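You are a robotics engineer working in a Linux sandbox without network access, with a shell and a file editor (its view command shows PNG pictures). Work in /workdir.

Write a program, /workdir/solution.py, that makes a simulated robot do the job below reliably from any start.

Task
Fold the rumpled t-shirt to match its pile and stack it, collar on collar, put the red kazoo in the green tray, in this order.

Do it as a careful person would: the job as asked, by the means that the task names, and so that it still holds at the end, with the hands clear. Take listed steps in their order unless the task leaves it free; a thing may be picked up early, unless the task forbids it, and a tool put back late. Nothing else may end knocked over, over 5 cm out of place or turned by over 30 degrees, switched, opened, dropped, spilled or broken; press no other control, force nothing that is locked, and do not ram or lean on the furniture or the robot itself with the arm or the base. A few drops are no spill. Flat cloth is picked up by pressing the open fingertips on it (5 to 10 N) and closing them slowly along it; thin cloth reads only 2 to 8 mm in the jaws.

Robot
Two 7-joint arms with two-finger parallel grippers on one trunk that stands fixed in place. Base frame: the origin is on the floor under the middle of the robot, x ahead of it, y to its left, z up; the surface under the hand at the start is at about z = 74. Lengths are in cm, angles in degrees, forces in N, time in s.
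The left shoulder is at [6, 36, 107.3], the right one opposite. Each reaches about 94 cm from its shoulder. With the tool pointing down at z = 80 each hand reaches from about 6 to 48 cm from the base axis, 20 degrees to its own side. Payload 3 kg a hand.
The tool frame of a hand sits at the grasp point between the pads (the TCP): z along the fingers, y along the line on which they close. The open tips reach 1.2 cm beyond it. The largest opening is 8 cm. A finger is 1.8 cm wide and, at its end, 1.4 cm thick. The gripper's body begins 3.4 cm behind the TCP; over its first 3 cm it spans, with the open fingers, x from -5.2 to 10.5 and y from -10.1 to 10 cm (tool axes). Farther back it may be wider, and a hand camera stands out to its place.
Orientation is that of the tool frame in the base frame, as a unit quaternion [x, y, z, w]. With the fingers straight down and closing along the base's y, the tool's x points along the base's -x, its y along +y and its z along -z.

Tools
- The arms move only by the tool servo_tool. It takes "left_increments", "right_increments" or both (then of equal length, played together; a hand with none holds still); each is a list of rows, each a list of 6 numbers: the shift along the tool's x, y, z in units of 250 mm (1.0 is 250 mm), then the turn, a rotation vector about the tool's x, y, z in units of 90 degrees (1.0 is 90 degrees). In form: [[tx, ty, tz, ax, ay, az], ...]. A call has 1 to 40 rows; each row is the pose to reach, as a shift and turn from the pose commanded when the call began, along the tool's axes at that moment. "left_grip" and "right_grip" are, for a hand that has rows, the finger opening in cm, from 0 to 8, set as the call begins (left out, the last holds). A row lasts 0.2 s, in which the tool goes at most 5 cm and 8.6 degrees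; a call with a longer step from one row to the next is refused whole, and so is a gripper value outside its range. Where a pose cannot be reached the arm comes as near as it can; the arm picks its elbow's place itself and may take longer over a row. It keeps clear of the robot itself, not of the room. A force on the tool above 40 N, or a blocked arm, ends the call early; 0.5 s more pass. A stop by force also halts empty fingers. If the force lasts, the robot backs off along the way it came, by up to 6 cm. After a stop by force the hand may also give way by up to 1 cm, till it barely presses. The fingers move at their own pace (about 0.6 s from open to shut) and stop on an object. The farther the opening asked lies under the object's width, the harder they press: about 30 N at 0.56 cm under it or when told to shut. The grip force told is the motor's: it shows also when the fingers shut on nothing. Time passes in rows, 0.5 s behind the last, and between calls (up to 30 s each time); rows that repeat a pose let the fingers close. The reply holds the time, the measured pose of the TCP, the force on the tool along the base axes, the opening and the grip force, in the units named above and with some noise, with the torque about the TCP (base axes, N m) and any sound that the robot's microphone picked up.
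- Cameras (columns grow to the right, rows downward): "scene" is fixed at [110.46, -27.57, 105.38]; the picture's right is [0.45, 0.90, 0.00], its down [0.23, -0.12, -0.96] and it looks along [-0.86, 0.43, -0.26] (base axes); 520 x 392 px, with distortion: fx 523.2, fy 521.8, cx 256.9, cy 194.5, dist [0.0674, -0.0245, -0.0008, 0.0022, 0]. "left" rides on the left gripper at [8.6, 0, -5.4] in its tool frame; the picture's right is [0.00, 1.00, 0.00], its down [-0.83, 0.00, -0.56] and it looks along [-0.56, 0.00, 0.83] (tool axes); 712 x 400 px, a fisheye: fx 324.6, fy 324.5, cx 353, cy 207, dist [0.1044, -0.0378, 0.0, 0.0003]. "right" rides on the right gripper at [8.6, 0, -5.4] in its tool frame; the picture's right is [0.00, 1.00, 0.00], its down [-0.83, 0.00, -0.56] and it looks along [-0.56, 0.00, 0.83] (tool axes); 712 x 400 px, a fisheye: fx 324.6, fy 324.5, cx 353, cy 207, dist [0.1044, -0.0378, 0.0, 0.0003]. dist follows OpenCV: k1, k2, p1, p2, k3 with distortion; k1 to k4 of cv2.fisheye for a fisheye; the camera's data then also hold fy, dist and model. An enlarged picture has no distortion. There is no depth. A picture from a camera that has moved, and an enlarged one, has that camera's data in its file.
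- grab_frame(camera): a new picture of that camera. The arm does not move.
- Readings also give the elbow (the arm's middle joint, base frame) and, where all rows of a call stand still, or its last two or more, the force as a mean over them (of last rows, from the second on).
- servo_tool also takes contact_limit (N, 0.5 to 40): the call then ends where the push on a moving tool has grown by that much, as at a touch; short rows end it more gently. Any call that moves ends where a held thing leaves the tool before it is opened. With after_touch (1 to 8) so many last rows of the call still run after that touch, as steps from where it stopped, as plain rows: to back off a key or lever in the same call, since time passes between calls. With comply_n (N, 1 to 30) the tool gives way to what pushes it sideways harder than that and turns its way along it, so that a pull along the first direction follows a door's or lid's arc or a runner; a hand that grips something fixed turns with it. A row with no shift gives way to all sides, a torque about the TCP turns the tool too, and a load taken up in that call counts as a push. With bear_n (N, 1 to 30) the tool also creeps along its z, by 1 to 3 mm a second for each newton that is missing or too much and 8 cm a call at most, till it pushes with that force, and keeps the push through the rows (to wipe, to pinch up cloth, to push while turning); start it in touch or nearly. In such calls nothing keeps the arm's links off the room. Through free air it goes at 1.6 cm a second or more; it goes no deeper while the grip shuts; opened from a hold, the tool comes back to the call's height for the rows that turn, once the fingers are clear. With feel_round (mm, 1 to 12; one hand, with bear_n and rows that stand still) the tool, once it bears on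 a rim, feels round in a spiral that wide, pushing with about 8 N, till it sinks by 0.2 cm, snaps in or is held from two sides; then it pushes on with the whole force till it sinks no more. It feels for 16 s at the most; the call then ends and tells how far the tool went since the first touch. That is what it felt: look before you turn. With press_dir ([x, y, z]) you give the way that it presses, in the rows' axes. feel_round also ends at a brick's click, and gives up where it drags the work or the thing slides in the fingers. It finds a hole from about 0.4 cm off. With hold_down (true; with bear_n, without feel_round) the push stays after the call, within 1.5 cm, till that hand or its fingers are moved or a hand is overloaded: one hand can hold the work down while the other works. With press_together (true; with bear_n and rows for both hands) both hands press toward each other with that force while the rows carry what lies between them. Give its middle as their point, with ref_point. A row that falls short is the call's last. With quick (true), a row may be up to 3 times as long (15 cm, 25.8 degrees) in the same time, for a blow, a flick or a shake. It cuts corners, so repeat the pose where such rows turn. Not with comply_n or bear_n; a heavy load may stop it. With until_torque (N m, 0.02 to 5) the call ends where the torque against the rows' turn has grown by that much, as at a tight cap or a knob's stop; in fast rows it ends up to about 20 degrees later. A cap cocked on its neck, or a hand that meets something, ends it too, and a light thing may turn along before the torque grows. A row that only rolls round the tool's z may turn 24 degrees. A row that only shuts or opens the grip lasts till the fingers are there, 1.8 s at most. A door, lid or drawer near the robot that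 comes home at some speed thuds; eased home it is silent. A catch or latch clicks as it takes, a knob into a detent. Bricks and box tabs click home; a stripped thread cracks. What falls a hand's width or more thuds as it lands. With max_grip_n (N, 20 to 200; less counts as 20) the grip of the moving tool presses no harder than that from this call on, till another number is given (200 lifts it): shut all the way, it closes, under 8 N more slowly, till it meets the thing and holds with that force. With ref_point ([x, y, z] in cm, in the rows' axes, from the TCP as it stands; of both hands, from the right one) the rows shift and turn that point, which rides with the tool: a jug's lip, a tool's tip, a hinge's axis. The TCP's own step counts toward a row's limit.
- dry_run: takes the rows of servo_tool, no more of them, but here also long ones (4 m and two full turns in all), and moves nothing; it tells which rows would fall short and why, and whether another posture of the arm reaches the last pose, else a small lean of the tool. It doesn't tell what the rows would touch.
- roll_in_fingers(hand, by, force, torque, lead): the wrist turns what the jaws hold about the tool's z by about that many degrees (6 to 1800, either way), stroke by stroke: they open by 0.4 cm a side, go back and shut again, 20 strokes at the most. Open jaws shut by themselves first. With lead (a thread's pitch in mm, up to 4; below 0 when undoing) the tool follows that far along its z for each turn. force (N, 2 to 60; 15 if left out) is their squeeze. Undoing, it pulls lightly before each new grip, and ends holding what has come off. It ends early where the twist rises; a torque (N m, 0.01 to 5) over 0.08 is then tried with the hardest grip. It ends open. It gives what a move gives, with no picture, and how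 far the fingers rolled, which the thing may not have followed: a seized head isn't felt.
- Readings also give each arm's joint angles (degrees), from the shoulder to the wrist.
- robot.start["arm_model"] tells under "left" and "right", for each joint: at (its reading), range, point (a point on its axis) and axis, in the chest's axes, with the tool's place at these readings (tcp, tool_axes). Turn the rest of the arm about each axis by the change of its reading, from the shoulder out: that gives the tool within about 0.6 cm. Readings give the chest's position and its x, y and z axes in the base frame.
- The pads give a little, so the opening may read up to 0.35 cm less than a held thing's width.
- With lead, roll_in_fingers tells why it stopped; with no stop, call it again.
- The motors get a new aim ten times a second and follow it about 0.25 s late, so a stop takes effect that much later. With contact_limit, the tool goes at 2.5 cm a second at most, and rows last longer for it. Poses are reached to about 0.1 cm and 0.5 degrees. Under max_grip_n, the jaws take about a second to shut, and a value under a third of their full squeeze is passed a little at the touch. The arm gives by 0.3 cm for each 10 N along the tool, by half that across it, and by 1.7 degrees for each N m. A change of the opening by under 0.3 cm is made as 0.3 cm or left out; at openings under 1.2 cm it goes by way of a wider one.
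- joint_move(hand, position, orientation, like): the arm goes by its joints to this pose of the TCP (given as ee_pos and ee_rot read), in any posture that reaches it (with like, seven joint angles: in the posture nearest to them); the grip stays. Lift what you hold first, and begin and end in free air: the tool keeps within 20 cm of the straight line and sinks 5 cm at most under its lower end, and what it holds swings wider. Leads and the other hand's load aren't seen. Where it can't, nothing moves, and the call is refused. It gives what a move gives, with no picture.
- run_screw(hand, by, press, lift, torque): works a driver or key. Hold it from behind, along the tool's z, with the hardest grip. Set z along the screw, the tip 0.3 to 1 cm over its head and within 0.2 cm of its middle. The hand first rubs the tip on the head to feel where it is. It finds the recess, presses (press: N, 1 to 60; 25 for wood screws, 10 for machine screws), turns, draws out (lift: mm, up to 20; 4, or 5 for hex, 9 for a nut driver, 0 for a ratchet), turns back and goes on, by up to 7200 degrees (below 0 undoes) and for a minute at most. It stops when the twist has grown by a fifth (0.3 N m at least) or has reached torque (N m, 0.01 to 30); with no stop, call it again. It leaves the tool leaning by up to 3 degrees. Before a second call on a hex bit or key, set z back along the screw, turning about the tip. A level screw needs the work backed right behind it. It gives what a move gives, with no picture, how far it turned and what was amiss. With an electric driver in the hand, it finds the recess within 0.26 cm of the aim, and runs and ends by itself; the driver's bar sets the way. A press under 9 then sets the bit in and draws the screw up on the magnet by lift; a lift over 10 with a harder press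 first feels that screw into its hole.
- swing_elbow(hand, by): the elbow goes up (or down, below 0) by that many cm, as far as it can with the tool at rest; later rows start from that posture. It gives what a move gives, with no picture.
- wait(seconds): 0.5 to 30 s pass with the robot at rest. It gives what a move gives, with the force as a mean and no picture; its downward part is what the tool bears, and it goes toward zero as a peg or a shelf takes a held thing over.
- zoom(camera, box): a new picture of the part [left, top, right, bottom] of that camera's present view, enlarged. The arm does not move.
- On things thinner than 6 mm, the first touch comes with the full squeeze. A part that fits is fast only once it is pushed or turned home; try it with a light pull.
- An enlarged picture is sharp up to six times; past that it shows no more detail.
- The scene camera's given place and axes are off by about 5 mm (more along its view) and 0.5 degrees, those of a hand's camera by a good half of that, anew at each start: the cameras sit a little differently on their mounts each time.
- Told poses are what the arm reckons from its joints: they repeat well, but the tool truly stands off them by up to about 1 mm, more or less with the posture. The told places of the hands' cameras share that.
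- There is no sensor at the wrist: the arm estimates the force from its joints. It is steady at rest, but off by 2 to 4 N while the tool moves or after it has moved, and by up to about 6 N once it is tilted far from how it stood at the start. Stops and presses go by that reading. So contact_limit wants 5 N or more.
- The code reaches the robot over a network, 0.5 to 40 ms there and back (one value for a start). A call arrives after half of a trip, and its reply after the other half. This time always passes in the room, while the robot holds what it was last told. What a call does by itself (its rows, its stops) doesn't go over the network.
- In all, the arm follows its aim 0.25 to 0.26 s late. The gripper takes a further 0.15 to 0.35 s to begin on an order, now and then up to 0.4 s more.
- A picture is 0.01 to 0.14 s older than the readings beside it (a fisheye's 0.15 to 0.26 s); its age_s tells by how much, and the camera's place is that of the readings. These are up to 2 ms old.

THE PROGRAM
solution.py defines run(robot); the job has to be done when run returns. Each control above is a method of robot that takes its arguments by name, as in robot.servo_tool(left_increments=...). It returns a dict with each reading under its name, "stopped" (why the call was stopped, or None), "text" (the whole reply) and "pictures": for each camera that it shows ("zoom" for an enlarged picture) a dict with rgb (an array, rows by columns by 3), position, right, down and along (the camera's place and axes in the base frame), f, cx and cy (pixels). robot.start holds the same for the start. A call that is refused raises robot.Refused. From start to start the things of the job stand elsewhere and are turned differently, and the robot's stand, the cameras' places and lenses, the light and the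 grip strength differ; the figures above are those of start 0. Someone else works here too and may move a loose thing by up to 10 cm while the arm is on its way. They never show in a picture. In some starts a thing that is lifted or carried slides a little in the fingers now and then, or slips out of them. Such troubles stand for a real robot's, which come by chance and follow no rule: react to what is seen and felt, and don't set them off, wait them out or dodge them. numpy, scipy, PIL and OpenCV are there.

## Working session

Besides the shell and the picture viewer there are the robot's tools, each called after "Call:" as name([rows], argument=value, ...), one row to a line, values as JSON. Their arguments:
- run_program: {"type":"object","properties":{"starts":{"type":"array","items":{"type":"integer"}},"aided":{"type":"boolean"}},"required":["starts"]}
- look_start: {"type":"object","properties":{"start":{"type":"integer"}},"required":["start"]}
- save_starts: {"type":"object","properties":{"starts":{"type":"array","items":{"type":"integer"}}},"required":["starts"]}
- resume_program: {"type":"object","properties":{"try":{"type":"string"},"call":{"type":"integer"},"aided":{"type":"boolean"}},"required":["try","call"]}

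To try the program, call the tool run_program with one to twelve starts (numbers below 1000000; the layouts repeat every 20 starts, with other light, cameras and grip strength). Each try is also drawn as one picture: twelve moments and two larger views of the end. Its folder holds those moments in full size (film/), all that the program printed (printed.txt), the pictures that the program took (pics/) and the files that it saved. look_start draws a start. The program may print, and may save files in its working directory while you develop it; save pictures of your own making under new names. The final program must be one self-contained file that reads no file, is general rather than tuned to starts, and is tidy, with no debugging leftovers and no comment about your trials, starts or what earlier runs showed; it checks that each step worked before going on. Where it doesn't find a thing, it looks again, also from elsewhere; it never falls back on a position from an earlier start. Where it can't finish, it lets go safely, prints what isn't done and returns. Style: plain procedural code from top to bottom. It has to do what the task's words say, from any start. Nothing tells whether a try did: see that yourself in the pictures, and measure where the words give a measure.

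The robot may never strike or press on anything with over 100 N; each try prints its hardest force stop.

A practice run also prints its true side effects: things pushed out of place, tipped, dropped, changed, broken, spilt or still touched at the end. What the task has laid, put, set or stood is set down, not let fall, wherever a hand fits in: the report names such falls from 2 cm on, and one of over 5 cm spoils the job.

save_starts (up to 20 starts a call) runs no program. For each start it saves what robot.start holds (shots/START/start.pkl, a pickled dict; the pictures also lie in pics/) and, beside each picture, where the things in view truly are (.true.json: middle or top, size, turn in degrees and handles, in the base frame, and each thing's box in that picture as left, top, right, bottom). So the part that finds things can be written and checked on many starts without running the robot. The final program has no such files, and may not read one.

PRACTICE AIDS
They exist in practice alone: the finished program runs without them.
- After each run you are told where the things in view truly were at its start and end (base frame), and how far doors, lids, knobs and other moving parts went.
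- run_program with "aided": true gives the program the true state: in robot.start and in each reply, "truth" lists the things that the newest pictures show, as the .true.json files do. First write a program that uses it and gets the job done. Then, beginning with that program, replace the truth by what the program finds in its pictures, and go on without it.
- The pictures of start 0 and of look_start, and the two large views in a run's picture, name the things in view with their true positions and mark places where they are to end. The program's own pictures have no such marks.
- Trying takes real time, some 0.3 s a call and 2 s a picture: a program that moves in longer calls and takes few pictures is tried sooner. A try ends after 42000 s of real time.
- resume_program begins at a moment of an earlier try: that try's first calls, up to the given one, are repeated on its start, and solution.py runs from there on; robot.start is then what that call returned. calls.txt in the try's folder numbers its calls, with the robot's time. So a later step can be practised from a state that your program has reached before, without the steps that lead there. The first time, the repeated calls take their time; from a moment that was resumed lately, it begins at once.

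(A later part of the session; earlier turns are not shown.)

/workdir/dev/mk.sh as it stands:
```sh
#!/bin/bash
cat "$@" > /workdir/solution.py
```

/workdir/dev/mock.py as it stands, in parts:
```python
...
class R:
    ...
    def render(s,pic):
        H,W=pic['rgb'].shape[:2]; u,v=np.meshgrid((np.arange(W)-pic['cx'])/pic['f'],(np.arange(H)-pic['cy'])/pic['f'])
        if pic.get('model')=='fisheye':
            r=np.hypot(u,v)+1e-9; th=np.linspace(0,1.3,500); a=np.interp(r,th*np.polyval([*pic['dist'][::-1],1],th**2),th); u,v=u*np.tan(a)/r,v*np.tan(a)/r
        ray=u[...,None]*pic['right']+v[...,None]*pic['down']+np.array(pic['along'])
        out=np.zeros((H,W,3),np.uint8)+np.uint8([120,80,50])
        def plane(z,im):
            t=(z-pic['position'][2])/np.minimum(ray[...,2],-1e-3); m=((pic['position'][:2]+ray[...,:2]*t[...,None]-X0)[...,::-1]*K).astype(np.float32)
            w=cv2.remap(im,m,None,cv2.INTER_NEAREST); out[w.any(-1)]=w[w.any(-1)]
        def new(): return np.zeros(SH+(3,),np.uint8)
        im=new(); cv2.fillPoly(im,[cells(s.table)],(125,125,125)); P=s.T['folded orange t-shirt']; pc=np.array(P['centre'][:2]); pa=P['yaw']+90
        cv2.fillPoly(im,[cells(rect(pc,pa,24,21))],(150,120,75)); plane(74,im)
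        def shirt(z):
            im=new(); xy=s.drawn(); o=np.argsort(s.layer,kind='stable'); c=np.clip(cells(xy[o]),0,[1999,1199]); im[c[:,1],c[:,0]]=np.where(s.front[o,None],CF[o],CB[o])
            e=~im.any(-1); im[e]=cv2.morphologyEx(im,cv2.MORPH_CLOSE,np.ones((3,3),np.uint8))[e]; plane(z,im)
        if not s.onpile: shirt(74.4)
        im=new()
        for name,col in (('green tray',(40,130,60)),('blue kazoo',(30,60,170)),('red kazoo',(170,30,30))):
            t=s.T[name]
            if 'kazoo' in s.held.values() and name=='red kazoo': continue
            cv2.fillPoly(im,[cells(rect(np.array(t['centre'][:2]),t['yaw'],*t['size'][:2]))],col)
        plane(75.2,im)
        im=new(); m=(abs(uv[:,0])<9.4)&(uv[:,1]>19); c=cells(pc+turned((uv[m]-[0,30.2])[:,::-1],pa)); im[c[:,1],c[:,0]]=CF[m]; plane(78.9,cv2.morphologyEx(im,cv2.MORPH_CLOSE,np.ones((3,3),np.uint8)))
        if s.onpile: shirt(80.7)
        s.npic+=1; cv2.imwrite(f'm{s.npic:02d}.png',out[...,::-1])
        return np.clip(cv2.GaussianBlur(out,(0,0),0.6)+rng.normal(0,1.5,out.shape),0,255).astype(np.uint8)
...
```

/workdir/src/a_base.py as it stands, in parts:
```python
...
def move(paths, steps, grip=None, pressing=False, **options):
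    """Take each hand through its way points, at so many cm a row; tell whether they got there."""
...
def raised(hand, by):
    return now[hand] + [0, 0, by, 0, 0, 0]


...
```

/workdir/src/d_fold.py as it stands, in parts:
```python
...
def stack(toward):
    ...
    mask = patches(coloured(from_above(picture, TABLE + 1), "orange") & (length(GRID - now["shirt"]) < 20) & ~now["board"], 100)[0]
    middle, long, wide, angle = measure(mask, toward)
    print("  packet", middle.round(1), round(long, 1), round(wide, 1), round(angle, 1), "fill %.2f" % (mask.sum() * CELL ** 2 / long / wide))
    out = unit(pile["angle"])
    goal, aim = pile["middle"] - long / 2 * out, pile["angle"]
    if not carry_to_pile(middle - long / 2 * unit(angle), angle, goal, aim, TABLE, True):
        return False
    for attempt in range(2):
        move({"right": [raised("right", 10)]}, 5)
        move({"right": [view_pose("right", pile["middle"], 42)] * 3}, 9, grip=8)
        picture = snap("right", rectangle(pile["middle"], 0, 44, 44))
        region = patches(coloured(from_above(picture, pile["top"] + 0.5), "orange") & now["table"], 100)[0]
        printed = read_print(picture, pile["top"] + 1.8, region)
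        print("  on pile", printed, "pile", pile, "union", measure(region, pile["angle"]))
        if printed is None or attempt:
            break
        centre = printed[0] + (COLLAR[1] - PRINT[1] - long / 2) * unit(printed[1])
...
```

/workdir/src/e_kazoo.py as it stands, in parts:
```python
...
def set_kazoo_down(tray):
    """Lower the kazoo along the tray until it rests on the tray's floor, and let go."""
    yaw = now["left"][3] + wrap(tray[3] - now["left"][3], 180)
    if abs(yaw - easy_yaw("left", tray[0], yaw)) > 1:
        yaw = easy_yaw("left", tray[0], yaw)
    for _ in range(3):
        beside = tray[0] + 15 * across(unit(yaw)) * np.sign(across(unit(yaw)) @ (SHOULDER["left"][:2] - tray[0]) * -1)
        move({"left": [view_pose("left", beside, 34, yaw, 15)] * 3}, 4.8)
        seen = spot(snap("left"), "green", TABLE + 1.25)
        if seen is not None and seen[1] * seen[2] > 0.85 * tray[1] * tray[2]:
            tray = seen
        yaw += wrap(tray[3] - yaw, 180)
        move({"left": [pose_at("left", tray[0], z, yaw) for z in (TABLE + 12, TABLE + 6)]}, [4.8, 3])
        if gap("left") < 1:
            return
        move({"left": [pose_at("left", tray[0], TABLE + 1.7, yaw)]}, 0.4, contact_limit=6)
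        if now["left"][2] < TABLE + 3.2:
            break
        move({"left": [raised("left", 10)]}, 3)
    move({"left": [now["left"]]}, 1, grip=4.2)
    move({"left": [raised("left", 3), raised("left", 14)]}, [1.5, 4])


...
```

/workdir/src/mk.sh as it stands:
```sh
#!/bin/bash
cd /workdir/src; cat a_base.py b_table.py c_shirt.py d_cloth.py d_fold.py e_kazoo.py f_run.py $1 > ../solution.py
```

View /workdir/dev/t.png

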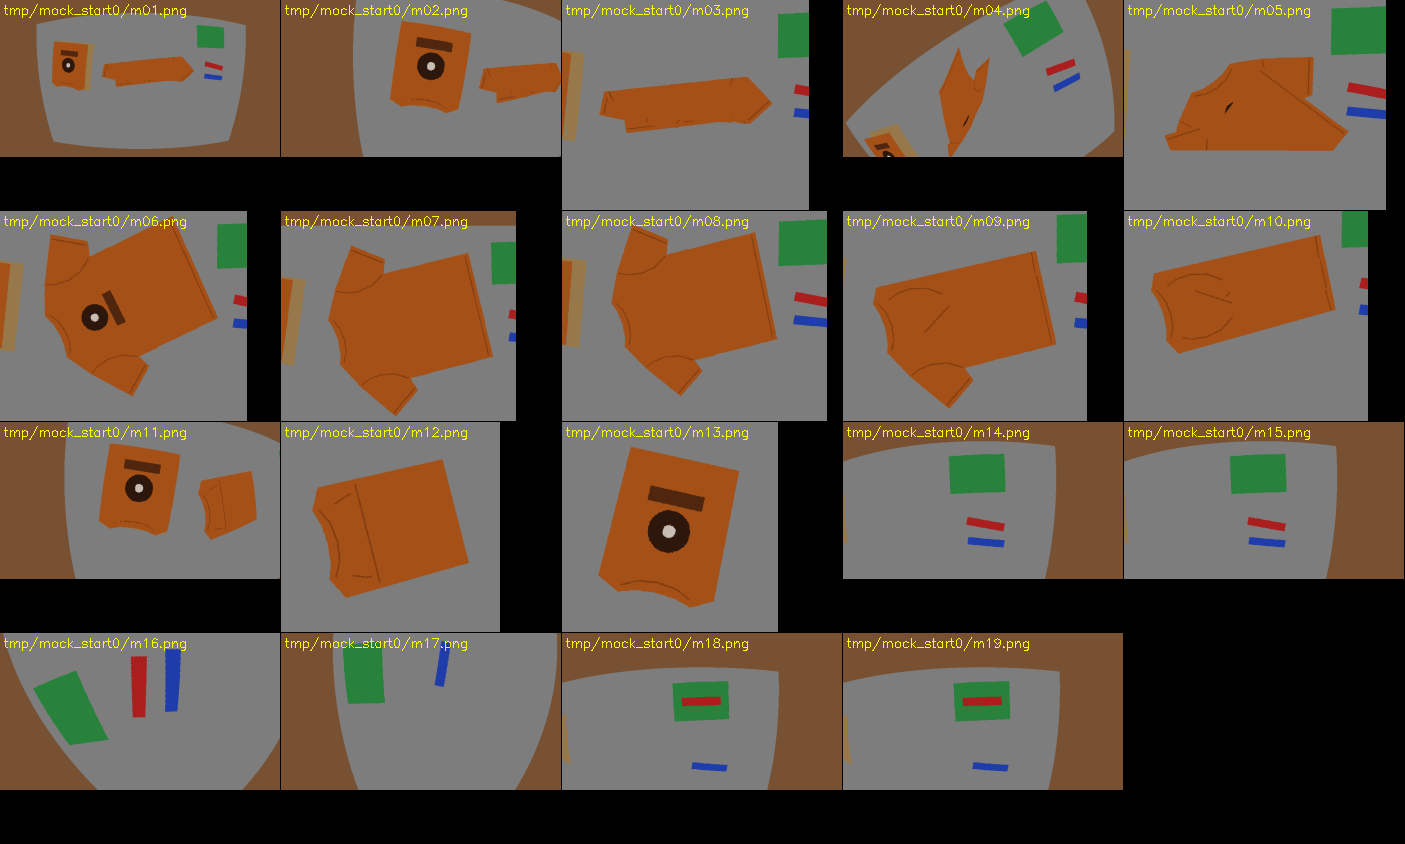

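```bash
cd /workdir; sed -i "s/np.array(t\['centre'\]\[:2\]),t\['yaw'\]/np.array(t.get('centre',t.get('top'))[:2]),t['yaw']/" dev/mock.py
sed -i 's/view_pose("left", beside, 34, yaw, 15)/view_pose("left", beside, 36, yaw, 24)/' src/e_kazoo.py; src/mk.sh hook.py
(for s in 2 7 9 12 13 14; do echo "== $s"; python3 dev/mock.py $s; done > /tmp/a.txt 2>&1 &
for s in 15 16 17 18 19; do echo "== $s"; python3 dev/mock.py $s; done > /tmp/b.txt 2>&1; wait); cat /tmp/a.txt /tmp/b.txt | grep -v -e "^{" -e "^  side" -e "^  strip" -e "^  on pile" -e "^  carry" -e '^FOLD \[' -e "first crease"| cut -c1-120
```

```text
== 2
Traceback (most recent call last):
  File "<string>", line 1208, in run
  File "<string>", line 1153, in run
  File "<string>", line 307, in survey
  File "<string>", line 240, in snap
  File "<string>", line 1187, in call
  File "/workdir/dev/mock.py", line 143, in grab_frame
    pic=s.cam(camera); pic['rgb']=s.render(pic); r=s.rep(); r['pictures']={camera:pic}; return r
                                  ~~~~~~~~^^^^^
  File "/workdir/dev/mock.py", line 131, in render
    t=s.T[name]
      ~~~^^^^^^
KeyError: 'blue kazoo'

T 1.9 pics 0
== 7
  flat? [ 0.4 99.   0.4  9.7] overlap 0.22 front False score 41 missing 533 out 145
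  flat? [99.   4.1  1.7  0.6] overlap 0.66 front True score 89 missing 211 out 0
  flat? [0.3 0.1 0.3 0.1] overlap 0.99 front False score 174 missing 0 out 0
  half variant 1 {'right': array([51.14265333, -6.93707228])}
  packet [52.5 -8.1] 23.3 19.3 139.6 fill 0.99
  error [ 0.8 -0.1] -3.195720672607422
end
LAID [-21.  30.] [13.  1.] front True [ 66. -12.]
LAID [22. 30.] [12.  2.] front False [ 59. -13.]
   FAR right [ 84. -14.  77.] 71
SET True [ 46.34472477 -49.65618942] [46.6, -49.6, 77.9]
kazoo at [40.  15.1 75.7] 104 tray {'name': 'green tray', 'centre': [40.0, 15.1, 75.2], 'size': [16.0, 11.0, 2.5], 'yaw'
T 131.3 pics 18
== 9
FAILED the pile could not be measured
end
kazoo at [32.  22.8 75.7] 109 tray {'name': 'green tray', 'centre': [32.0, 22.8, 75.2], 'size': [16.0, 11.0, 2.5], 'yaw'
T 31.2 pics 12
== 12
  flat? [99.   0.3 99.   3. ] overlap 0.33 front False score 47 missing 498 out 0
  flat? [ 3.3  1.4 99.   3.2] overlap 0.68 front False score 80 missing 172 out 0
  flat? [0.1 0.2 0.2 0.3] overlap 0.99 front True score 194 missing 0 out 0
  flat? [0.  0.1 0.2 0.3] overlap 0.99 front False score 174 missing 0 out 0
  half variant 0 {'right': array([ 56.01862055, -20.62078185])}
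  packet [ 55.5 -18.6] 23.5 19.3 -76.0 fill 0.99
  error [ 0.8 -0.1] -3.134014129638672
end
LAID [-14.   3.] [22. 30.] front True [66. -6.]
LAID [-14.   2.] [-23.  30.] front True [ 52. -12.]
LAID [-14.   1.] [-23.  30.] front False [ 53. -11.]
SET True [ 46.36989356 -52.97614367] [46.7, -53.0, 77.9]
kazoo at [36.6 25.6 75.7] 90 tray {'name': 'green tray', 'centre': [36.6, 25.6, 75.2], 'size': [16.0, 11.0, 2.5], 'yaw':
T 149.9 pics 19
== 13
Traceback (most recent call last):
  File "<string>", line 1208, in run
  File "<string>", line 1153, in run
  File "<string>", line 307, in survey
  File "<string>", line 240, in snap
  File "<string>", line 1187, in call
  File "/workdir/dev/mock.py", line 143, in grab_frame
    pic=s.cam(camera); pic['rgb']=s.render(pic); r=s.rep(); r['pictures']={camera:pic}; return r
                                  ~~~~~~~~^^^^^
  File "/workdir/dev/mock.py", line 131, in render
    t=s.T[name]
      ~~~^^^^^^
KeyError: 'blue kazoo'

T 1.7 pics 0
== 14
  flat? [99. 99. 99.  6.] overlap 0.37 front True score 53 missing 372 out 12
  flat? [99.   4.   1.7  0.5] overlap 0.67 front True score 89 missing 198 out 0
  flat? [0.  0.4 0.1 0.3] overlap 0.99 front False score 174 missing 0 out 0
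  half variant 0 {'right': array([55.67567951,  9.87216132])}
  packet [55.9  7.9] 23.5 19.2 99.8 fill 0.99
Traceback (most recent call last):
  File "<string>", line 1208, in run
  File "<string>", line 1159, in run
  File "<string>", line 1050, in stack
  File "<string>", line 128, in move
  File "<string>", line 1187, in call
  File "/workdir/dev/mock.py", line 74, in servo_tool
    assert np.linalg.norm(b[0]-a[0])<=5*m and np.degrees((a[1].inv()*b[1]).magnitude())<=8.6*m,(a,b)
           ^^^^^^^^^^^^^^^^^^^^^^^^^^^^^^^^^^^^^^^^^^^^^^^^^^^^^^^^^^^^^^^^^^^^^^^^^^^^^^^^^^^
AssertionError: ((array([ 35.54969915, -39.13129291,  92.27231761]), Rotation.from_matrix(array([[ 1.24034674e-01, -8.91
                            [-9.92277884e-01, -1.11481627e-01,  5.43732225e-02],
                            [-4.44089210e-16, -4.38371147e-01, -8.98794046e-01]]))), (array([ 35.54969915, -39.13129291,
                            [-9.92277884e-01, -1.11481627e-01,  5.43732225e-02],
                            [-4.44089210e-16, -4.38371147e-01, -8.98794046e-01]]))))

LAID [-21.  30.] [13.  1.] front True [64.  1.]
LAID [22. 30.] [13.  2.] front False [57.  0.]
SET True [ 47.23025903 -37.51012338] [46.9, -37.7, 77.9]
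T 104.9 pics 10
== 15
  flat? [ 2.2 99.   0.3 99. ] overlap 0.38 front False score 40 missing 367 out 0
  flat? [ 1.3  0.2 99.   4.2] overlap 0.66 front False score 93 missing 221 out 0
  flat? [0.8 0.1 0.2 0.2] overlap 0.99 front False score 174 missing 0 out 0
  half variant 0 {'right': array([ 54.65900116, -21.05474608])}
  packet [ 53.5 -19.4] 23.6 19.3 -55.8 fill 0.99
  error [ 0.7 -0.1] -2.911250591278076
end
LAID [11.  1.] [-22.  31.] front False [64. -3.]
LAID [12.  1.] [22. 30.] front False [ 49. -13.]
SET True [ 44.53983482 -50.70390516] [44.3, -50.9, 77.9]
kazoo at [33.9 25.2 75.7] 70 tray {'name': 'green tray', 'centre': [33.9, 25.2, 75.2], 'size': [16.0, 11.0, 2.5], 'yaw':
T 130.3 pics 17
== 16
  flat? [ 0.8  9.7  2.8 99. ] overlap 0.37 front False score 48 missing 352 out 0
  flat? [99.   6.1  0.1  0.1] overlap 0.63 front True score 91 missing 252 out 0
  flat? [0.3 0.1 0.3 0.2] overlap 0.99 front False score 174 missing 0 out 0
  half variant 1 {'right': array([ 50.74305358, -10.90077236])}
  packet [ 51.9 -12.3] 23.3 19.4 131.1 fill 0.99
  error [ 0.7 -0.1] -3.1022491455078125
end
LAID [-20.  31.] [10.  0.] front True [ 65. -13.]
LAID [22. 30.] [13.  2.] front False [ 57. -18.]
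SET True [ 48.45259396 -59.18630589] [48.8, -59.1, 77.9]
kazoo at [36.2 16.2 75.7] 83 tray {'name': 'green tray', 'centre': [36.2, 16.2, 75.2], 'size': [16.0, 11.0, 2.5], 'yaw':
T 132.6 pics 18
== 17
  flat? [ 0.2 99.   0.5 99. ] overlap 0.39 front False score 56 missing 355 out 0
  flat? [ 1.6  1.9 99.   2.5] overlap 0.71 front False score 77 missing 127 out 15
  flat? [0.1 0.3 0.2 0.2] overlap 0.99 front True score 194 missing 0 out 0
  flat? [0.  0.1 0.2 0.3] overlap 0.99 front False score 174 missing 0 out 0
  half variant 2 {'left': array([ 62.826342 , -21.5470594]), 'right': array([ 49.26704832, -25.03210671])}
  packet [ 55.5 -21.3] 23.6 19.4 -75.7 fill 0.99
  error [ 0.8 -0.1] -2.9831199645996094
end
LAID [-14.   3.] [21. 32.] front True [66. -4.]
LAID [-14.   2.] [-23.  30.] front True [ 52. -12.]
LAID [-14.   1.] [-23.  30.] front False [ 54. -14.]
   CLOSE 15
   CLOSE 14
   CLOSE 14
   CLOSE 14
   CLOSE 14
   CLOSE 14
   CLOSE 14
   CLOSE 14
   CLOSE 14
   CLOSE 14
   CLOSE 14
   CLOSE 14
   CLOSE 14
   CLOSE 14
   CLOSE 14
   CLOSE 14
   CLOSE 14
   CLOSE 14
   CLOSE 14
   CLOSE 14
   CLOSE 14
   CLOSE 14
   CLOSE 14
   CLOSE 14
   CLOSE 14
   CLOSE 14
   CLOSE 14
   CLOSE 14
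   CLOSE 14
   CLOSE 14
   CLOSE 14
   CLOSE 14
   CLOSE 14
SET True [ 46.58035962 -54.02657329] [46.6, -54.1, 77.9]
kazoo at [37.  20.  75.7] 69 tray {'name': 'green tray', 'centre': [37.0, 20.0, 75.2], 'size': [16.0, 11.0, 2.5], 'yaw':
T 148.4 pics 19
== 18
  flat? [ 6.4 99.   2.2 10.4] overlap 0.43 front False score 39 missing 262 out 0
  flat? [99.   4.2  1.5  0.6] overlap 0.66 front True score 89 missing 208 out 0
  flat? [0.1 0.1 0.3 0.3] overlap 0.99 front False score 174 missing 0 out 0
  half variant 0 {'right': array([55.63106646,  5.56279397])}
  packet [56.2  3.7] 23.6 19.3 108.1 fill 0.99
  error [ 0.8 -0.1] -2.835604667663574
end
LAID [-21.  30.] [13.  1.] front True [64. -2.]
LAID [22. 30.] [12.  2.] front False [59. -4.]
SET True [ 47.26376405 -45.86738594] [47.1, -46.0, 77.9]
kazoo at [40.2 24.2 75.7] 102 tray {'name': 'green tray', 'centre': [40.2, 24.2, 75.2], 'size': [16.0, 11.0, 2.5], 'yaw'
T 130.5 pics 17
== 19
  flat? [ 1.7 99.   1.5 99. ] overlap 0.40 front False score 45 missing 329 out 0
  flat? [99.   4.   1.4  0.4] overlap 0.66 front True score 90 missing 208 out 0
  flat? [0.1 0.1 0.4 0.2] overlap 0.99 front False score 174 missing 0 out 0
  half variant 1 {'right': array([57.08472513, -0.09618922])}
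  packet [57.5 -1.7] 23.4 19.3 107.9 fill 0.99
  error [ 0.7 -0.2] -4.095235824584961
end
LAID [-21.  30.] [12.  2.] front True [67. -9.]
LAID [22. 30.] [12.  1.] front False [60. -9.]
SET True [ 52.70440348 -48.58064866] [52.8, -48.6, 77.9]
SET True [ 51.40071924 -48.91290348] [52.8, -48.6, 77.9]
kazoo at [43.6 17.3 75.7] 107 tray {'name': 'green tray', 'centre': [43.6, 17.3, 75.2], 'size': [16.0, 11.0, 2.5], 'yaw'
T 146.3 pics 18
```

```bash
cd /workdir; python3 - <<'EOF'
s=open('src/d_fold.py').read()
s=s.replace('''move({"right": [raised("right", 10)]}, 5)''','''move({"right": [raised("right", 10)]}, 4.8)''')
open('src/d_fold.py','w').write(s)
s=open('dev/mock.py').read()
s=s.replace("            t=s.T[name]\n","            if name not in s.T: continue\n            t=s.T[name]\n")
open('dev/mock.py','w').write(s)
EOF
grep -n "move(.*, 5[,)]" src/*.py; grep -n "\[.*\b5\b.*\]" src/*.py | grep move; src/mk.sh hook.py
(for s in 2 14; do echo "== $s"; python3 dev/mock.py $s; done > /tmp/a.txt 2>&1 &
for s in 13 9; do echo "== $s"; python3 dev/mock.py $s 5; done > /tmp/b.txt 2>&1; wait); cat /tmp/a.txt /tmp/b.txt | grep -v -e "^{" -e "^  side" -e "^  strip" -e "^  on pile" -e "^  carry" -e '^FOLD \[' -e "first crease" -e CLOSE| cut -c1-120
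```

```text
src/d_cloth.py:78:    move({hand: [now[hand]] + [now[hand] + [*stroke, height, 0, 0, 0] for height in (0, 5)]
src/d_cloth.py:61:    arrived = move({hand: path + path[-1:] for hand, path in paths.items()}, [9, 4.8, 2.2, 0.5, 1],
src/d_cloth.py:72:    move({hand: [now[hand], raised(hand, 0.5), raised(hand, 1.5)] for hand in poses}, [1, 0.25, 0.5], grip=0)
src/d_cloth.py:78:    move({hand: [now[hand]] + [now[hand] + [*stroke, height, 0, 0, 0] for height in (0, 5)]
src/d_cloth.py:259:    if not move({"right": way}, [3, 8, 8, 2, 1.5, 4.8]) or not holding("right"):
src/d_fold.py:161:    if not poses or not pinch(poses, 5, thick=True) or not move(way(poses), [3, 3, 3.5, 1, 3, 3, 1.5]):
src/e_kazoo.py:44:    move({"left": [raised("left", 3), raised("left", 12)]}, [1.5, 3])
src/e_kazoo.py:68:    move({"left": [raised("left", 3), raised("left", 14)]}, [1.5, 4])
== 2
  flat? [ 1.2 99.   6.3 99. ] overlap 0.37 front False score 39 missing 317 out 0
  flat? [0.2 0.2 0.1 0.2] overlap 0.99 front True score 194 missing 0 out 0
  flat? [0.2 0.2 0.3 0.3] overlap 0.99 front True score 194 missing 0 out 0
  flat? [0.  0.5 0.1 0.3] overlap 0.99 front False score 174 missing 0 out 0
  half variant 0 {'right': array([ 61.46753851, -38.48342282])}
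  packet [ 61.  -36.6] 23.6 19.3 -76.0 fill 0.99
  error [ 0.7 -0.1] -2.8760223388671875
end
LAID [9. 1.] [-1. 39.] front True [ 67. -25.]
LAID [-13.   1.] [-23.  30.] front False [ 59. -29.]
   FAR right [ 85. -30.  77.] 71
SET True [ 56.59398827 -72.59648166] [56.7, -72.4, 77.9]
kazoo at [45.9  5.9 75.7] 96 tray {'name': 'green tray', 'top': [45.9, 5.9, 74.5], 'size': [15.0, 10.0], 'yaw': -84.0}
T 136.0 pics 20
== 14
  flat? [99. 99. 99.  6.] overlap 0.37 front True score 53 missing 372 out 12
  flat? [99.   4.   1.7  0.5] overlap 0.67 front True score 89 missing 198 out 0
  flat? [0.  0.4 0.1 0.3] overlap 0.99 front False score 174 missing 0 out 0
  half variant 0 {'right': array([55.67567951,  9.87216132])}
  packet [55.9  7.9] 23.5 19.2 99.8 fill 0.99
  error [ 0.8 -0.2] -4.1250128746032715
end
LAID [-21.  30.] [13.  1.] front True [64.  1.]
LAID [22. 30.] [13.  2.] front False [57.  0.]
SET True [ 47.23025903 -37.51012338] [46.9, -37.7, 77.9]
SET True [ 45.71756001 -37.55993619] [46.9, -37.7, 77.9]
kazoo at [36.2 29.8 75.7] 95 tray {'name': 'green tray', 'centre': [36.2, 29.8, 75.2], 'size': [16.0, 11.0, 2.5], 'yaw':
T 146.4 pics 18
== 13
  flat? [ 1.9 10.6  1.7 99. ] overlap 0.40 front False score 46 missing 305 out 0
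  flat? [0.3 0.1 0.2 0.1] overlap 0.99 front True score 194 missing 0 out 0
  flat? [0.3 0.  0.2 0.4] overlap 0.99 front False score 174 missing 0 out 0
  half variant 1 {'right': array([58.66961153, -0.27125872])}
  packet [59.4 -1.9] 23.3 19.3 116.2 fill 0.99
  error [ 0.8 -0.2] -3.1182785034179688
end
LAID [-20.  31.] [5. 1.] front True [ 64. -12.]
LAID [22. 30.] [12.  2.] front False [63. -9.]
   FAR right [ 86. -20.  77.] 71
   FAR right [ 86. -20.  79.] 71
SET True [ 51.95545441 -52.32453565] [52.2, -52.2, 77.9]
kazoo at [42.9 15.6 75.7] 106 tray {'name': 'green tray', 'centre': [42.9, 15.6, 75.2], 'size': [16.0, 11.0, 2.5], 'yaw'
T 132.2 pics 18
== 9
  flat? [ 2.  10.9  1.7 99. ] overlap 0.40 front False score 45 missing 311 out 0
  flat? [0.4 0.2 0.3 0.2] overlap 0.99 front True score 194 missing 0 out 0
  flat? [0.1 0.2 0.  0.2] overlap 0.99 front False score 174 missing 0 out 0
  half variant 0 {'right': array([59.90148043, 11.15476539])}
  packet [60.3  9.3] 23.6 19.3 107.9 fill 0.99
  error [ 0.7 -0.2] -4.0834503173828125
end
LAID [-20.  31.] [5. 1.] front True [62. -1.]
LAID [22. 30.] [12.  2.] front False [63.  2.]
   FAR left [84. 16. 77.] 71
   FAR right [ 84. -13.  77.] 71
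   FAR left [84. 16. 79.] 71
SET True [ 42.27300197 -36.17709107] [42.3, -36.2, 77.9]
SET True [ 40.92708445 -36.46980434] [42.3, -36.2, 77.9]
kazoo at [32.  22.8 75.7] 109 tray {'name': 'green tray', 'centre': [32.0, 22.8, 75.2], 'size': [16.0, 11.0, 2.5], 'yaw'
T 146.6 pics 19
```

Call:
run_program(starts=[0,1,2,3,4,5,6,7,8,9,10,11], aided=true)

```text
start 0: the program ran to its end; ended at 230 s after 110 calls; force stops 0; side effects: none; picture: runs/008_start0/film.png
truly, at the start (base frame, cm): orange t-shirt middle [54.5, -11.5, 76.8], its own corners (two of the hem, then the upper outer ends) [[56.6, -5.3, 74.2], [47.7, -7.8, 74.2], [44.9, -10.6, 74.1], [62.9, -7.5, 74.1]], the middle of its top edge [51.8, -21.4, 74.2], 20% lying open; red kazoo middle [51.7, 24.0, 75.3], turned 79.0 degrees; green tray top [36.9, 21.5, 74.5], turned -88.0 degrees; blue kazoo middle [57.5, 24.2, 75.3], turned -96.0 degrees; green tray middle [36.9, 21.5, 75.2], turned -88.0 degrees; folded orange t-shirt middle [51.6, -49.2, 77.9], turned -99.0 degrees
truly, at the end (base frame, cm): orange t-shirt middle [55.3, -50.6, 80.3], its own corners (two of the hem, then the upper outer ends) [[57.9, -50.4, 79.2], [57.6, -60.0, 78.1], [62.9, -57.1, 74.9], [61.2, -41.2, 79.1]], the middle of its top edge [61.6, -52.9, 79.5], 32% lying open; red kazoo middle [36.4, 21.7, 75.8], turned 92.0 degrees; green tray top [36.9, 21.5, 74.5], turned -88.0 degrees; folded orange t-shirt middle [51.6, -49.2, 77.9], turned -99.0 degrees; folded orange t-shirt middle [52.1, -49.9, 75.8], turned -102.0 degrees; shirt board middle [52.2, -49.7, 74.4], turned -100.0 degrees; green tray middle [36.9, 21.5, 75.2], turned -88.0 degrees; blue kazoo middle [57.5, 24.2, 75.3],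 turned -96.0 degrees

start 1: the program ran to its end; ended at 175 s after 92 calls; force stops 0; side effects: none; picture: runs/008_start1/film.png
truly, at the start (base frame, cm): orange t-shirt middle [52.5, -18.2, 76.7], its own corners (two of the hem, then the upper outer ends) [[51.8, -19.0, 74.1], [57.2, -16.9, 74.1], [61.0, -15.5, 74.2], [43.8, -21.3, 74.1]], the middle of its top edge [62.8, -20.9, 74.3], 24% lying open; red kazoo middle [51.0, 24.7, 75.3], turned -112.0 degrees; green tray top [37.0, 21.3, 74.5], turned -69.0 degrees; blue kazoo middle [59.9, 18.5, 75.3], turned -98.0 degrees; green tray middle [37.0, 21.3, 75.2], turned -69.0 degrees
truly, at the end (base frame, cm): orange t-shirt middle [59.7, -28.5, 75.4], its own corners (two of the hem, then the upper outer ends) [[57.1, -36.3, 76.5], [61.6, -34.6, 77.8], [56.5, -31.1, 75.9], [61.5, -28.1, 74.7]], the middle of its top edge [62.3, -38.5, 74.2], 25% lying open; red kazoo middle [36.9, 21.4, 75.8], turned -68.0 degrees; green tray top [37.0, 21.3, 74.5], turned -69.0 degrees; green tray middle [37.0, 21.3, 75.2], turned -69.0 degrees; blue kazoo middle [59.9, 18.5, 75.3], turned -98.0 degrees

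start 2: the program ran to its end; ended at 189 s after 91 calls; force stops 0; side effects: none; picture: runs/008_start2/film.png
truly, at the start (base frame, cm): orange t-shirt middle [64.8, -31.0, 76.7], its own corners (two of the hem, then the upper outer ends) [[64.9, -30.0, 74.1], [61.8, -34.9, 74.1], [59.5, -38.2, 74.2], [70.0, -23.4, 74.1]], the middle of its top edge [54.9, -34.9, 74.3], 24% lying open; red kazoo middle [59.6, 5.9, 75.3], turned 67.0 degrees; green tray top [45.9, 5.9, 74.5], turned -84.0 degrees; blue kazoo middle [68.5, 4.3, 75.3], turned -120.0 degrees; green tray middle [45.9, 5.9, 75.2], turned -84.0 degrees; folded orange t-shirt middle [56.7, -72.4, 77.9], turned -105.0 degrees; folded orange t-shirt middle [57.2, -73.1, 75.8], turned -107.0 degrees; shirt board middle [57.3, -72.9, 74.4], turned -106.0 degrees
truly, at the end (base frame, cm): orange t-shirt middle [52.4, -26.0, 74.6], its own corners (two of the hem, then the upper outer ends) [[73.3, -36.3, 74.2], [54.6, -49.2, 74.7], [35.1, -22.5, 74.4], [64.8, -12.1, 74.1]], the middle of its top edge [43.5, -11.8, 74.2], 75% lying open; red kazoo middle [45.4, 6.1, 75.6], turned -84.0 degrees; green tray top [45.9, 5.9, 74.5], turned -84.0 degrees

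start 3: the program ran to its end; ended at 230 s after 101 calls; force stops 0; side effects: none; picture: runs/008_start3/film.png
truly, at the start (base frame, cm): orange t-shirt middle [60.0, -7.9, 76.8], its own corners (two of the hem, then the upper outer ends) [[66.3, -9.8, 74.2], [63.5, -1.1, 74.2], [60.5, 1.7, 74.1], [64.3, -16.2, 74.1]], the middle of its top edge [50.1, -5.7, 74.2], 20% lying open; red kazoo middle [57.5, 30.3, 75.3], turned -99.0 degrees; green tray top [43.8, 30.3, 74.5], turned -85.0 degrees; green tray middle [43.8, 30.3, 75.2], turned -85.0 degrees; blue kazoo middle [64.6, 28.7, 75.3], turned -100.0 degrees; folded orange t-shirt middle [56.6, -37.3, 77.9], turned -86.0 degrees; folded orange t-shirt middle [57.2, -37.8, 75.8], turned -89.0 degrees; shirt board middle [57.3, -37.6, 74.4], turned -88.0 degrees
truly, at the end (base frame, cm): orange t-shirt middle [59.7, -37.8, 80.7], its own corners (two of the hem, then the upper outer ends) [[62.0, -33.1, 79.2], [63.9, -42.7, 79.1], [71.1, -41.2, 75.1], [68.7, -36.2, 78.3]], the middle of its top edge [69.5, -38.0, 77.9], 26% lying open; red kazoo middle [43.2, 30.4, 75.8], turned -85.0 degrees; green tray top [43.8, 30.3, 74.5], turned -85.0 degrees; green tray middle [43.8, 30.3, 75.2], turned -85.0 degrees; folded orange t-shirt middle [56.6, -37.3, 77.9], turned -86.0 degrees; folded orange t-shirt middle [57.2, -37.8, 75.8], turned -89.0 degrees; shirt board middle [57.3, -37.6, 74.4], turned -88.0 degrees; blue kazoo middle [64.6, 28.7, 75.3], turned -100.0 degrees

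start 4: the program ran to its end; ended at 192 s after 101 calls; force stops 0; side effects: none; picture: runs/008_start4/film.png
truly, at the start (base frame, cm): orange t-shirt middle [55.0, -11.1, 76.7], its own corners (two of the hem, then the upper outer ends) [[55.2, -10.1, 74.1], [51.5, -14.6, 74.1], [48.9, -17.7, 74.2], [60.9, -4.1, 74.1]], the middle of its top edge [44.6, -13.9, 74.3], 24% lying open; red kazoo middle [48.5, 29.0, 75.3], turned 107.0 degrees; green tray top [35.1, 20.1, 74.5], turned -92.0 degrees; blue kazoo middle [56.3, 23.6, 75.3], turned -109.0 degrees; green tray middle [35.1, 20.1, 75.2], turned -92.0 degrees; folded orange t-shirt middle [49.3, -48.8, 77.9], turned -56.0 degrees; folded orange t-shirt middle [50.1, -48.9, 75.8], turned -59.0 degrees; shirt board middle [50.0, -48.7, 74.4], turned -58.0 degrees
truly, at the end (base frame, cm): orange t-shirt middle [60.9, -6.6, 74.7], its own corners (two of the hem, then the upper outer ends) [[51.2, -10.0, 74.9], [69.5, -28.4, 76.0], [41.7, -18.9, 74.7], [72.8, 17.4, 74.9]], the middle of its top edge [50.1, 5.6, 74.8], 62% lying open; red kazoo middle [34.9, 20.3, 75.8], turned 88.0 degrees; green tray top [35.1, 20.1, 74.5], turned -92.0 degrees; folded orange t-shirt middle [49.3, -48.8, 77.9], turned -56.0 degrees; folded orange t-shirt middle [50.1, -48.9, 75.8], turned -59.0 degrees; shirt board middle [50.0, -48.7, 74.4], turned -58.0 degrees; green tray middle [35.1, 20.1, 75.2], turned -92.0 degrees; blue kazoo middle [56.3, 23.6, 75.3], turned -109.0 degrees

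start 5: the program ran to its end; ended at 174 s after 86 calls; force stops 0; side effects: none; picture: runs/008_start5/film.png
truly, at the start (base frame, cm): orange t-shirt middle [53.0, -13.9, 76.7], its own corners (two of the hem, then the upper outer ends) [[52.9, -15.0, 74.1], [56.4, -10.3, 74.1], [58.9, -7.2, 74.2], [47.4, -21.1, 74.1]], the middle of its top edge [63.3, -10.8, 74.3], 24% lying open; red kazoo middle [49.8, 19.9, 75.3], turned 109.0 degrees; green tray top [36.5, 20.1, 74.5], turned -97.0 degrees; blue kazoo middle [59.7, 25.3, 75.3], turned -92.0 degrees; green tray middle [36.5, 20.1, 75.2], turned -97.0 degrees; folded orange t-shirt middle [49.0, -52.7, 77.9], turned -58.0 degrees; folded orange t-shirt middle [49.8, -52.9, 75.8], turned -60.0 degrees; shirt board middle [49.8, -52.7, 74.4], turned -59.0 degrees
truly, at the end (base frame, cm): orange t-shirt middle [49.6, -51.7, 80.4], its own corners (two of the hem, then the upper outer ends) [[47.9, -42.7, 75.4], [54.9, -54.8, 79.1], [64.6, -52.4, 74.3], [51.0, -52.4, 80.1]], the middle of its top edge [58.2, -48.3, 79.1], 33% lying open; red kazoo middle [36.6, 20.2, 75.8], turned 83.0 degrees; green tray top [36.5, 20.1, 74.5], turned -98.0 degrees; folded orange t-shirt middle [49.0, -52.7, 77.9], turned -58.0 degrees; folded orange t-shirt middle [49.8, -52.9, 75.8], turned -60.0 degrees; green tray middle [36.5, 20.1, 75.2], turned -98.0 degrees; shirt board middle [49.8, -52.7, 74.4], turned -59.0 degrees; blue kazoo middle [59.7, 25.3, 75.3], turned -92.0 degrees

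start 6: the program ran to its end; ended at 188 s after 93 calls; force stops 0; side effects: none; picture: runs/008_start6/film.png
truly, at the start (base frame, cm): orange t-shirt middle [58.1, -6.9, 76.8], its own corners (two of the hem, then the upper outer ends) [[52.4, -3.6, 74.2], [53.2, -12.8, 74.2], [55.5, -16.1, 74.1], [55.8, 2.2, 74.1]], the middle of its top edge [67.3, -11.3, 74.2], 21% lying open; red kazoo middle [55.2, 25.4, 75.3], turned -68.0 degrees; green tray top [40.5, 25.1, 74.5], turned -94.0 degrees; green tray middle [40.5, 25.1, 75.2], turned -94.0 degrees; folded orange t-shirt middle [56.6, -37.9, 77.9], turned -74.0 degrees; blue kazoo middle [63.6, 31.3, 75.3], turned -79.0 degrees; folded orange t-shirt middle [57.3, -38.3, 75.8], turned -76.0 degrees; shirt board middle [57.3, -38.1, 74.4], turned -75.0 degrees
truly, at the end (base frame, cm): orange t-shirt middle [58.5, -31.0, 79.7], its own corners (two of the hem, then the upper outer ends) [[53.2, -34.1, 79.1], [62.3, -26.3, 75.8], [59.8, -25.1, 74.7], [58.3, -31.2, 81.7]], the middle of its top edge [59.0, -25.7, 75.3], 25% lying open; red kazoo middle [40.9, 24.9, 75.8], turned -95.0 degrees; green tray top [40.5, 25.0, 74.5], turned -94.0 degrees; folded orange t-shirt middle [56.6, -37.9, 77.9], turned -74.0 degrees; green tray middle [40.5, 25.0, 75.2], turned -94.0 degrees; folded orange t-shirt middle [57.3, -38.3, 75.8], turned -76.0 degrees; shirt board middle [57.3, -38.1, 74.4], turned -75.0 degrees; blue kazoo middle [63.6, 31.3, 75.3], turned -79.0 degrees

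start 7: the program ran to its end; ended at 188 s after 95 calls; force stops 0; side effects: none; picture: runs/008_start7/film.png
truly, at the start (base frame, cm): orange t-shirt middle [53.3, -16.7, 76.8], its own corners (two of the hem, then the upper outer ends) [[48.4, -12.3, 74.2], [47.2, -21.4, 74.2], [48.7, -25.1, 74.1], [53.0, -7.4, 74.1]], the middle of its top edge [61.3, -23.0, 74.2], 20% lying open; red kazoo middle [50.5, 21.0, 75.3], turned -90.0 degrees; green tray top [40.0, 15.1, 74.5], turned -76.0 degrees; blue kazoo middle [57.1, 16.9, 75.3], turned -97.0 degrees; green tray middle [40.0, 15.1, 75.2], turned -76.0 degrees; folded orange t-shirt middle [46.6, -49.6, 77.9], turned -58.0 degrees; folded orange t-shirt middle [47.4, -49.7, 75.8], turned -61.0 degrees; shirt board middle [47.4, -49.5, 74.4], turned -59.0 degrees
truly, at the end (base frame, cm): orange t-shirt middle [48.5, -48.7, 81.1], its own corners (two of the hem, then the upper outer ends) [[48.9, -36.8, 79.7], [52.9, -51.4, 79.1], [50.5, -43.6, 79.0], [53.3, -45.2, 81.0]], the middle of its top edge [56.8, -45.3, 79.2], 26% lying open; red kazoo middle [39.3, 14.9, 75.8], turned -74.0 degrees; green tray top [40.0, 15.1, 74.5], turned -76.0 degrees; folded orange t-shirt middle [46.6, -49.6, 77.9], turned -58.0 degrees; folded orange t-shirt middle [47.4, -49.7, 75.8], turned -61.0 degrees; shirt board middle [47.4, -49.5, 74.4], turned -59.0 degrees; green tray middle [40.0, 15.1, 75.2], turned -76.0 degrees; blue kazoo middle [57.1, 17.1, 75.3], turned -97.0 degrees

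start 8: the program ran to its end; ended at 125 s after 68 calls; force stops 0; side effects: none; picture: runs/008_start8/film.png
truly, at the start (base frame, cm): orange t-shirt middle [53.6, -14.1, 76.7], its own corners (two of the hem, then the upper outer ends) [[53.8, -15.2, 74.1], [55.5, -9.6, 74.1], [56.8, -5.8, 74.2], [50.7, -22.9, 74.1]], the middle of its top edge [62.2, -7.7, 74.3], 25% lying open; red kazoo middle [50.8, 24.4, 75.3], turned -91.0 degrees; green tray top [40.1, 20.9, 74.5], turned -105.0 degrees; blue kazoo middle [58.1, 25.7, 75.3], turned -94.0 degrees; green tray middle [40.1, 20.9, 75.2], turned -105.0 degrees; folded orange t-shirt middle [47.4, -45.1, 77.9], turned -113.0 degrees; folded orange t-shirt middle [47.7, -45.8, 75.8], turned -115.0 degrees; shirt board middle [47.9, -45.7, 74.4], turned -114.0 degrees
truly, at the end (base frame, cm): orange t-shirt middle [47.7, -8.5, 74.9], its own corners (two of the hem, then the upper outer ends) [[35.3, 7.4, 75.6], [36.0, 7.2, 74.2], [65.8, 0.2, 74.1], [33.0, -27.5, 75.3]], the middle of its top edge [58.0, -23.8, 75.1], 65% lying open; red kazoo middle [53.8, 29.1, 75.3], turned -90.0 degrees; green tray top [40.1, 20.9, 74.5], turned -105.0 degrees; folded orange t-shirt middle [47.4, -45.1, 77.9], turned -113.0 degrees; folded orange t-shirt middle [47.7, -45.8, 75.8], turned -115.0 degrees; shirt board middle [47.9, -45.7, 74.4], turned -114.0 degrees

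start 9: the program ran to its end; ended at 147 s after 70 calls; force stops 0; side effects: none; picture: runs/008_start9/film.png
truly, at the start (base frame, cm): orange t-shirt middle [50.2, -6.3, 76.7], its own corners (two of the hem, then the upper outer ends) [[50.5, -5.3, 74.1], [46.2, -9.2, 74.1], [43.2, -11.9, 74.2], [57.1, -0.2, 74.1]], the middle of its top edge [39.5, -7.5, 74.3], 24% lying open; red kazoo middle [44.9, 26.8, 75.3], turned -70.0 degrees; green tray top [32.0, 22.8, 74.5], turned -71.0 degrees; blue kazoo middle [54.5, 28.2, 75.3], turned -83.0 degrees; folded orange t-shirt middle [42.3, -36.2, 77.9], turned -72.0 degrees; folded orange t-shirt middle [43.0, -36.5, 75.8], turned -74.0 degrees; shirt board middle [43.0, -36.3, 74.4], turned -73.0 degrees; yellow mailer left inner wall middle [66.5, 43.6, 64.3], turned to 0.0 degrees (shut 90.0, open 0.0); green tray middle [32.0, 22.8, 75.2], turned -71.0 degrees
truly, at the end (base frame, cm): orange t-shirt middle [50.3, -1.4, 74.8], its own corners (two of the hem, then the upper outer ends) [[50.4, -22.2, 76.6], [43.0, -21.9, 75.1], [53.7, 8.8, 76.0], [49.2, 10.0, 76.3]], the middle of its top edge [52.9, 17.6, 74.2], 54% lying open; red kazoo middle [44.9, 26.8, 75.3], turned -70.0 degrees; green tray top [32.0, 22.8, 74.5], turned -71.0 degrees; folded orange t-shirt middle [42.3, -36.2, 77.9], turned -72.0 degrees; folded orange t-shirt middle [43.0, -36.5, 75.8], turned -74.0 degrees; shirt board middle [43.0, -36.3, 74.4], turned -73.0 degrees
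truly, parts that move: yellow mailer left inner wall turns from 90 (shut) to 0 (open) degrees: 0 at the start, 0 to 0 on the way, 0 at the end

start 10: the program ran to its end; ended at 195 s after 95 calls; force stops 0; side effects: none; picture: runs/008_start10/film.png
truly, at the start (base frame, cm): orange t-shirt middle [60.2, -11.3, 76.7], its own corners (two of the hem, then the upper outer ends) [[60.6, -10.3, 74.1], [56.2, -14.2, 74.1], [53.1, -16.8, 74.2], [67.2, -5.3, 74.1]], the middle of its top edge [49.5, -12.4, 74.3], 24% lying open; red kazoo middle [54.1, 23.5, 75.3], turned -86.0 degrees; green tray top [41.0, 20.8, 74.5], turned -83.0 degrees; green tray middle [41.0, 20.8, 75.2], turned -83.0 degrees; blue kazoo middle [63.7, 22.7, 75.3], turned -93.0 degrees; folded orange t-shirt middle [51.9, -49.5, 77.9], turned -70.0 degrees; folded orange t-shirt middle [52.7, -49.8, 75.8], turned -72.0 degrees; shirt board middle [52.7, -49.6, 74.4], turned -71.0 degrees
truly, at the end (base frame, cm): orange t-shirt middle [58.4, -47.2, 80.5], its own corners (two of the hem, then the upper outer ends) [[56.4, -39.5, 79.1], [62.2, -49.5, 79.2], [64.2, -47.1, 77.7], [62.3, -38.3, 74.4]], the middle of its top edge [69.8, -48.4, 77.6], 26% lying open; red kazoo middle [40.7, 20.8, 75.8], turned -82.0 degrees; green tray top [41.0, 20.7, 74.5], turned -83.0 degrees; folded orange t-shirt middle [51.9, -49.5, 77.9], turned -70.0 degrees; folded orange t-shirt middle [52.7, -49.8, 75.8], turned -72.0 degrees; green tray middle [41.0, 20.7, 75.2], turned -83.0 degrees; shirt board middle [52.7, -49.6, 74.4], turned -71.0 degrees; blue kazoo middle [63.7, 22.7, 75.3], turned -93.0 degrees

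start 11: the program ran to its end; ended at 103 s after 91 calls; force stops 0; side effects: none; picture: runs/008_start11/film.png
truly, at the start (base frame, cm): orange t-shirt middle [52.9, -12.5, 76.8], its own corners (two of the hem, then the upper outer ends) [[46.4, -13.1, 74.2], [52.2, -20.2, 74.2], [56.0, -21.6, 74.1], [45.9, -6.4, 74.1]], the middle of its top edge [63.0, -10.9, 74.2], 20% lying open; red kazoo middle [50.8, 21.0, 75.3], turned -99.0 degrees; green tray top [39.6, 22.6, 74.5], turned -76.0 degrees; blue kazoo middle [56.6, 24.6, 75.3], turned -95.0 degrees; green tray middle [39.6, 22.6, 75.2], turned -76.0 degrees; folded orange t-shirt middle [46.4, -47.8, 77.9], turned -55.0 degrees; folded orange t-shirt middle [47.2, -47.9, 75.8], turned -57.0 degrees; shirt board middle [47.1, -47.7, 74.4], turned -56.0 degrees
truly, at the end (base frame, cm): orange t-shirt middle [49.7, -8.5, 74.3], its own corners (two of the hem, then the upper outer ends) [[58.9, 17.7, 75.1], [29.8, 8.4, 75.1], [30.6, -26.2, 75.3], [75.0, -11.0, 75.0]], the middle of its top edge [54.6, -27.2, 74.4], 96% lying open; red kazoo middle [39.3, 22.8, 75.8], turned -77.0 degrees; green tray top [39.6, 22.6, 74.5], turned -76.0 degrees; folded orange t-shirt middle [46.4, -47.8, 77.9], turned -55.0 degrees; shirt board middle [47.1, -47.7, 74.4], turned -56.0 degrees; folded orange t-shirt middle [47.2, -47.9, 75.8], turned -57.0 degrees; green tray middle [39.6, 22.6, 75.2], turned -76.0 degrees; blue kazoo middle [56.6, 24.6, 75.3], turned -95.0 degrees
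```

```bash
cd /workdir; ls runs | tail -12
```

```text
008_start0
008_start1
008_start10
008_start11
008_start2
008_start3
008_start4
008_start5
008_start6
008_start7
008_start8
008_start9
```

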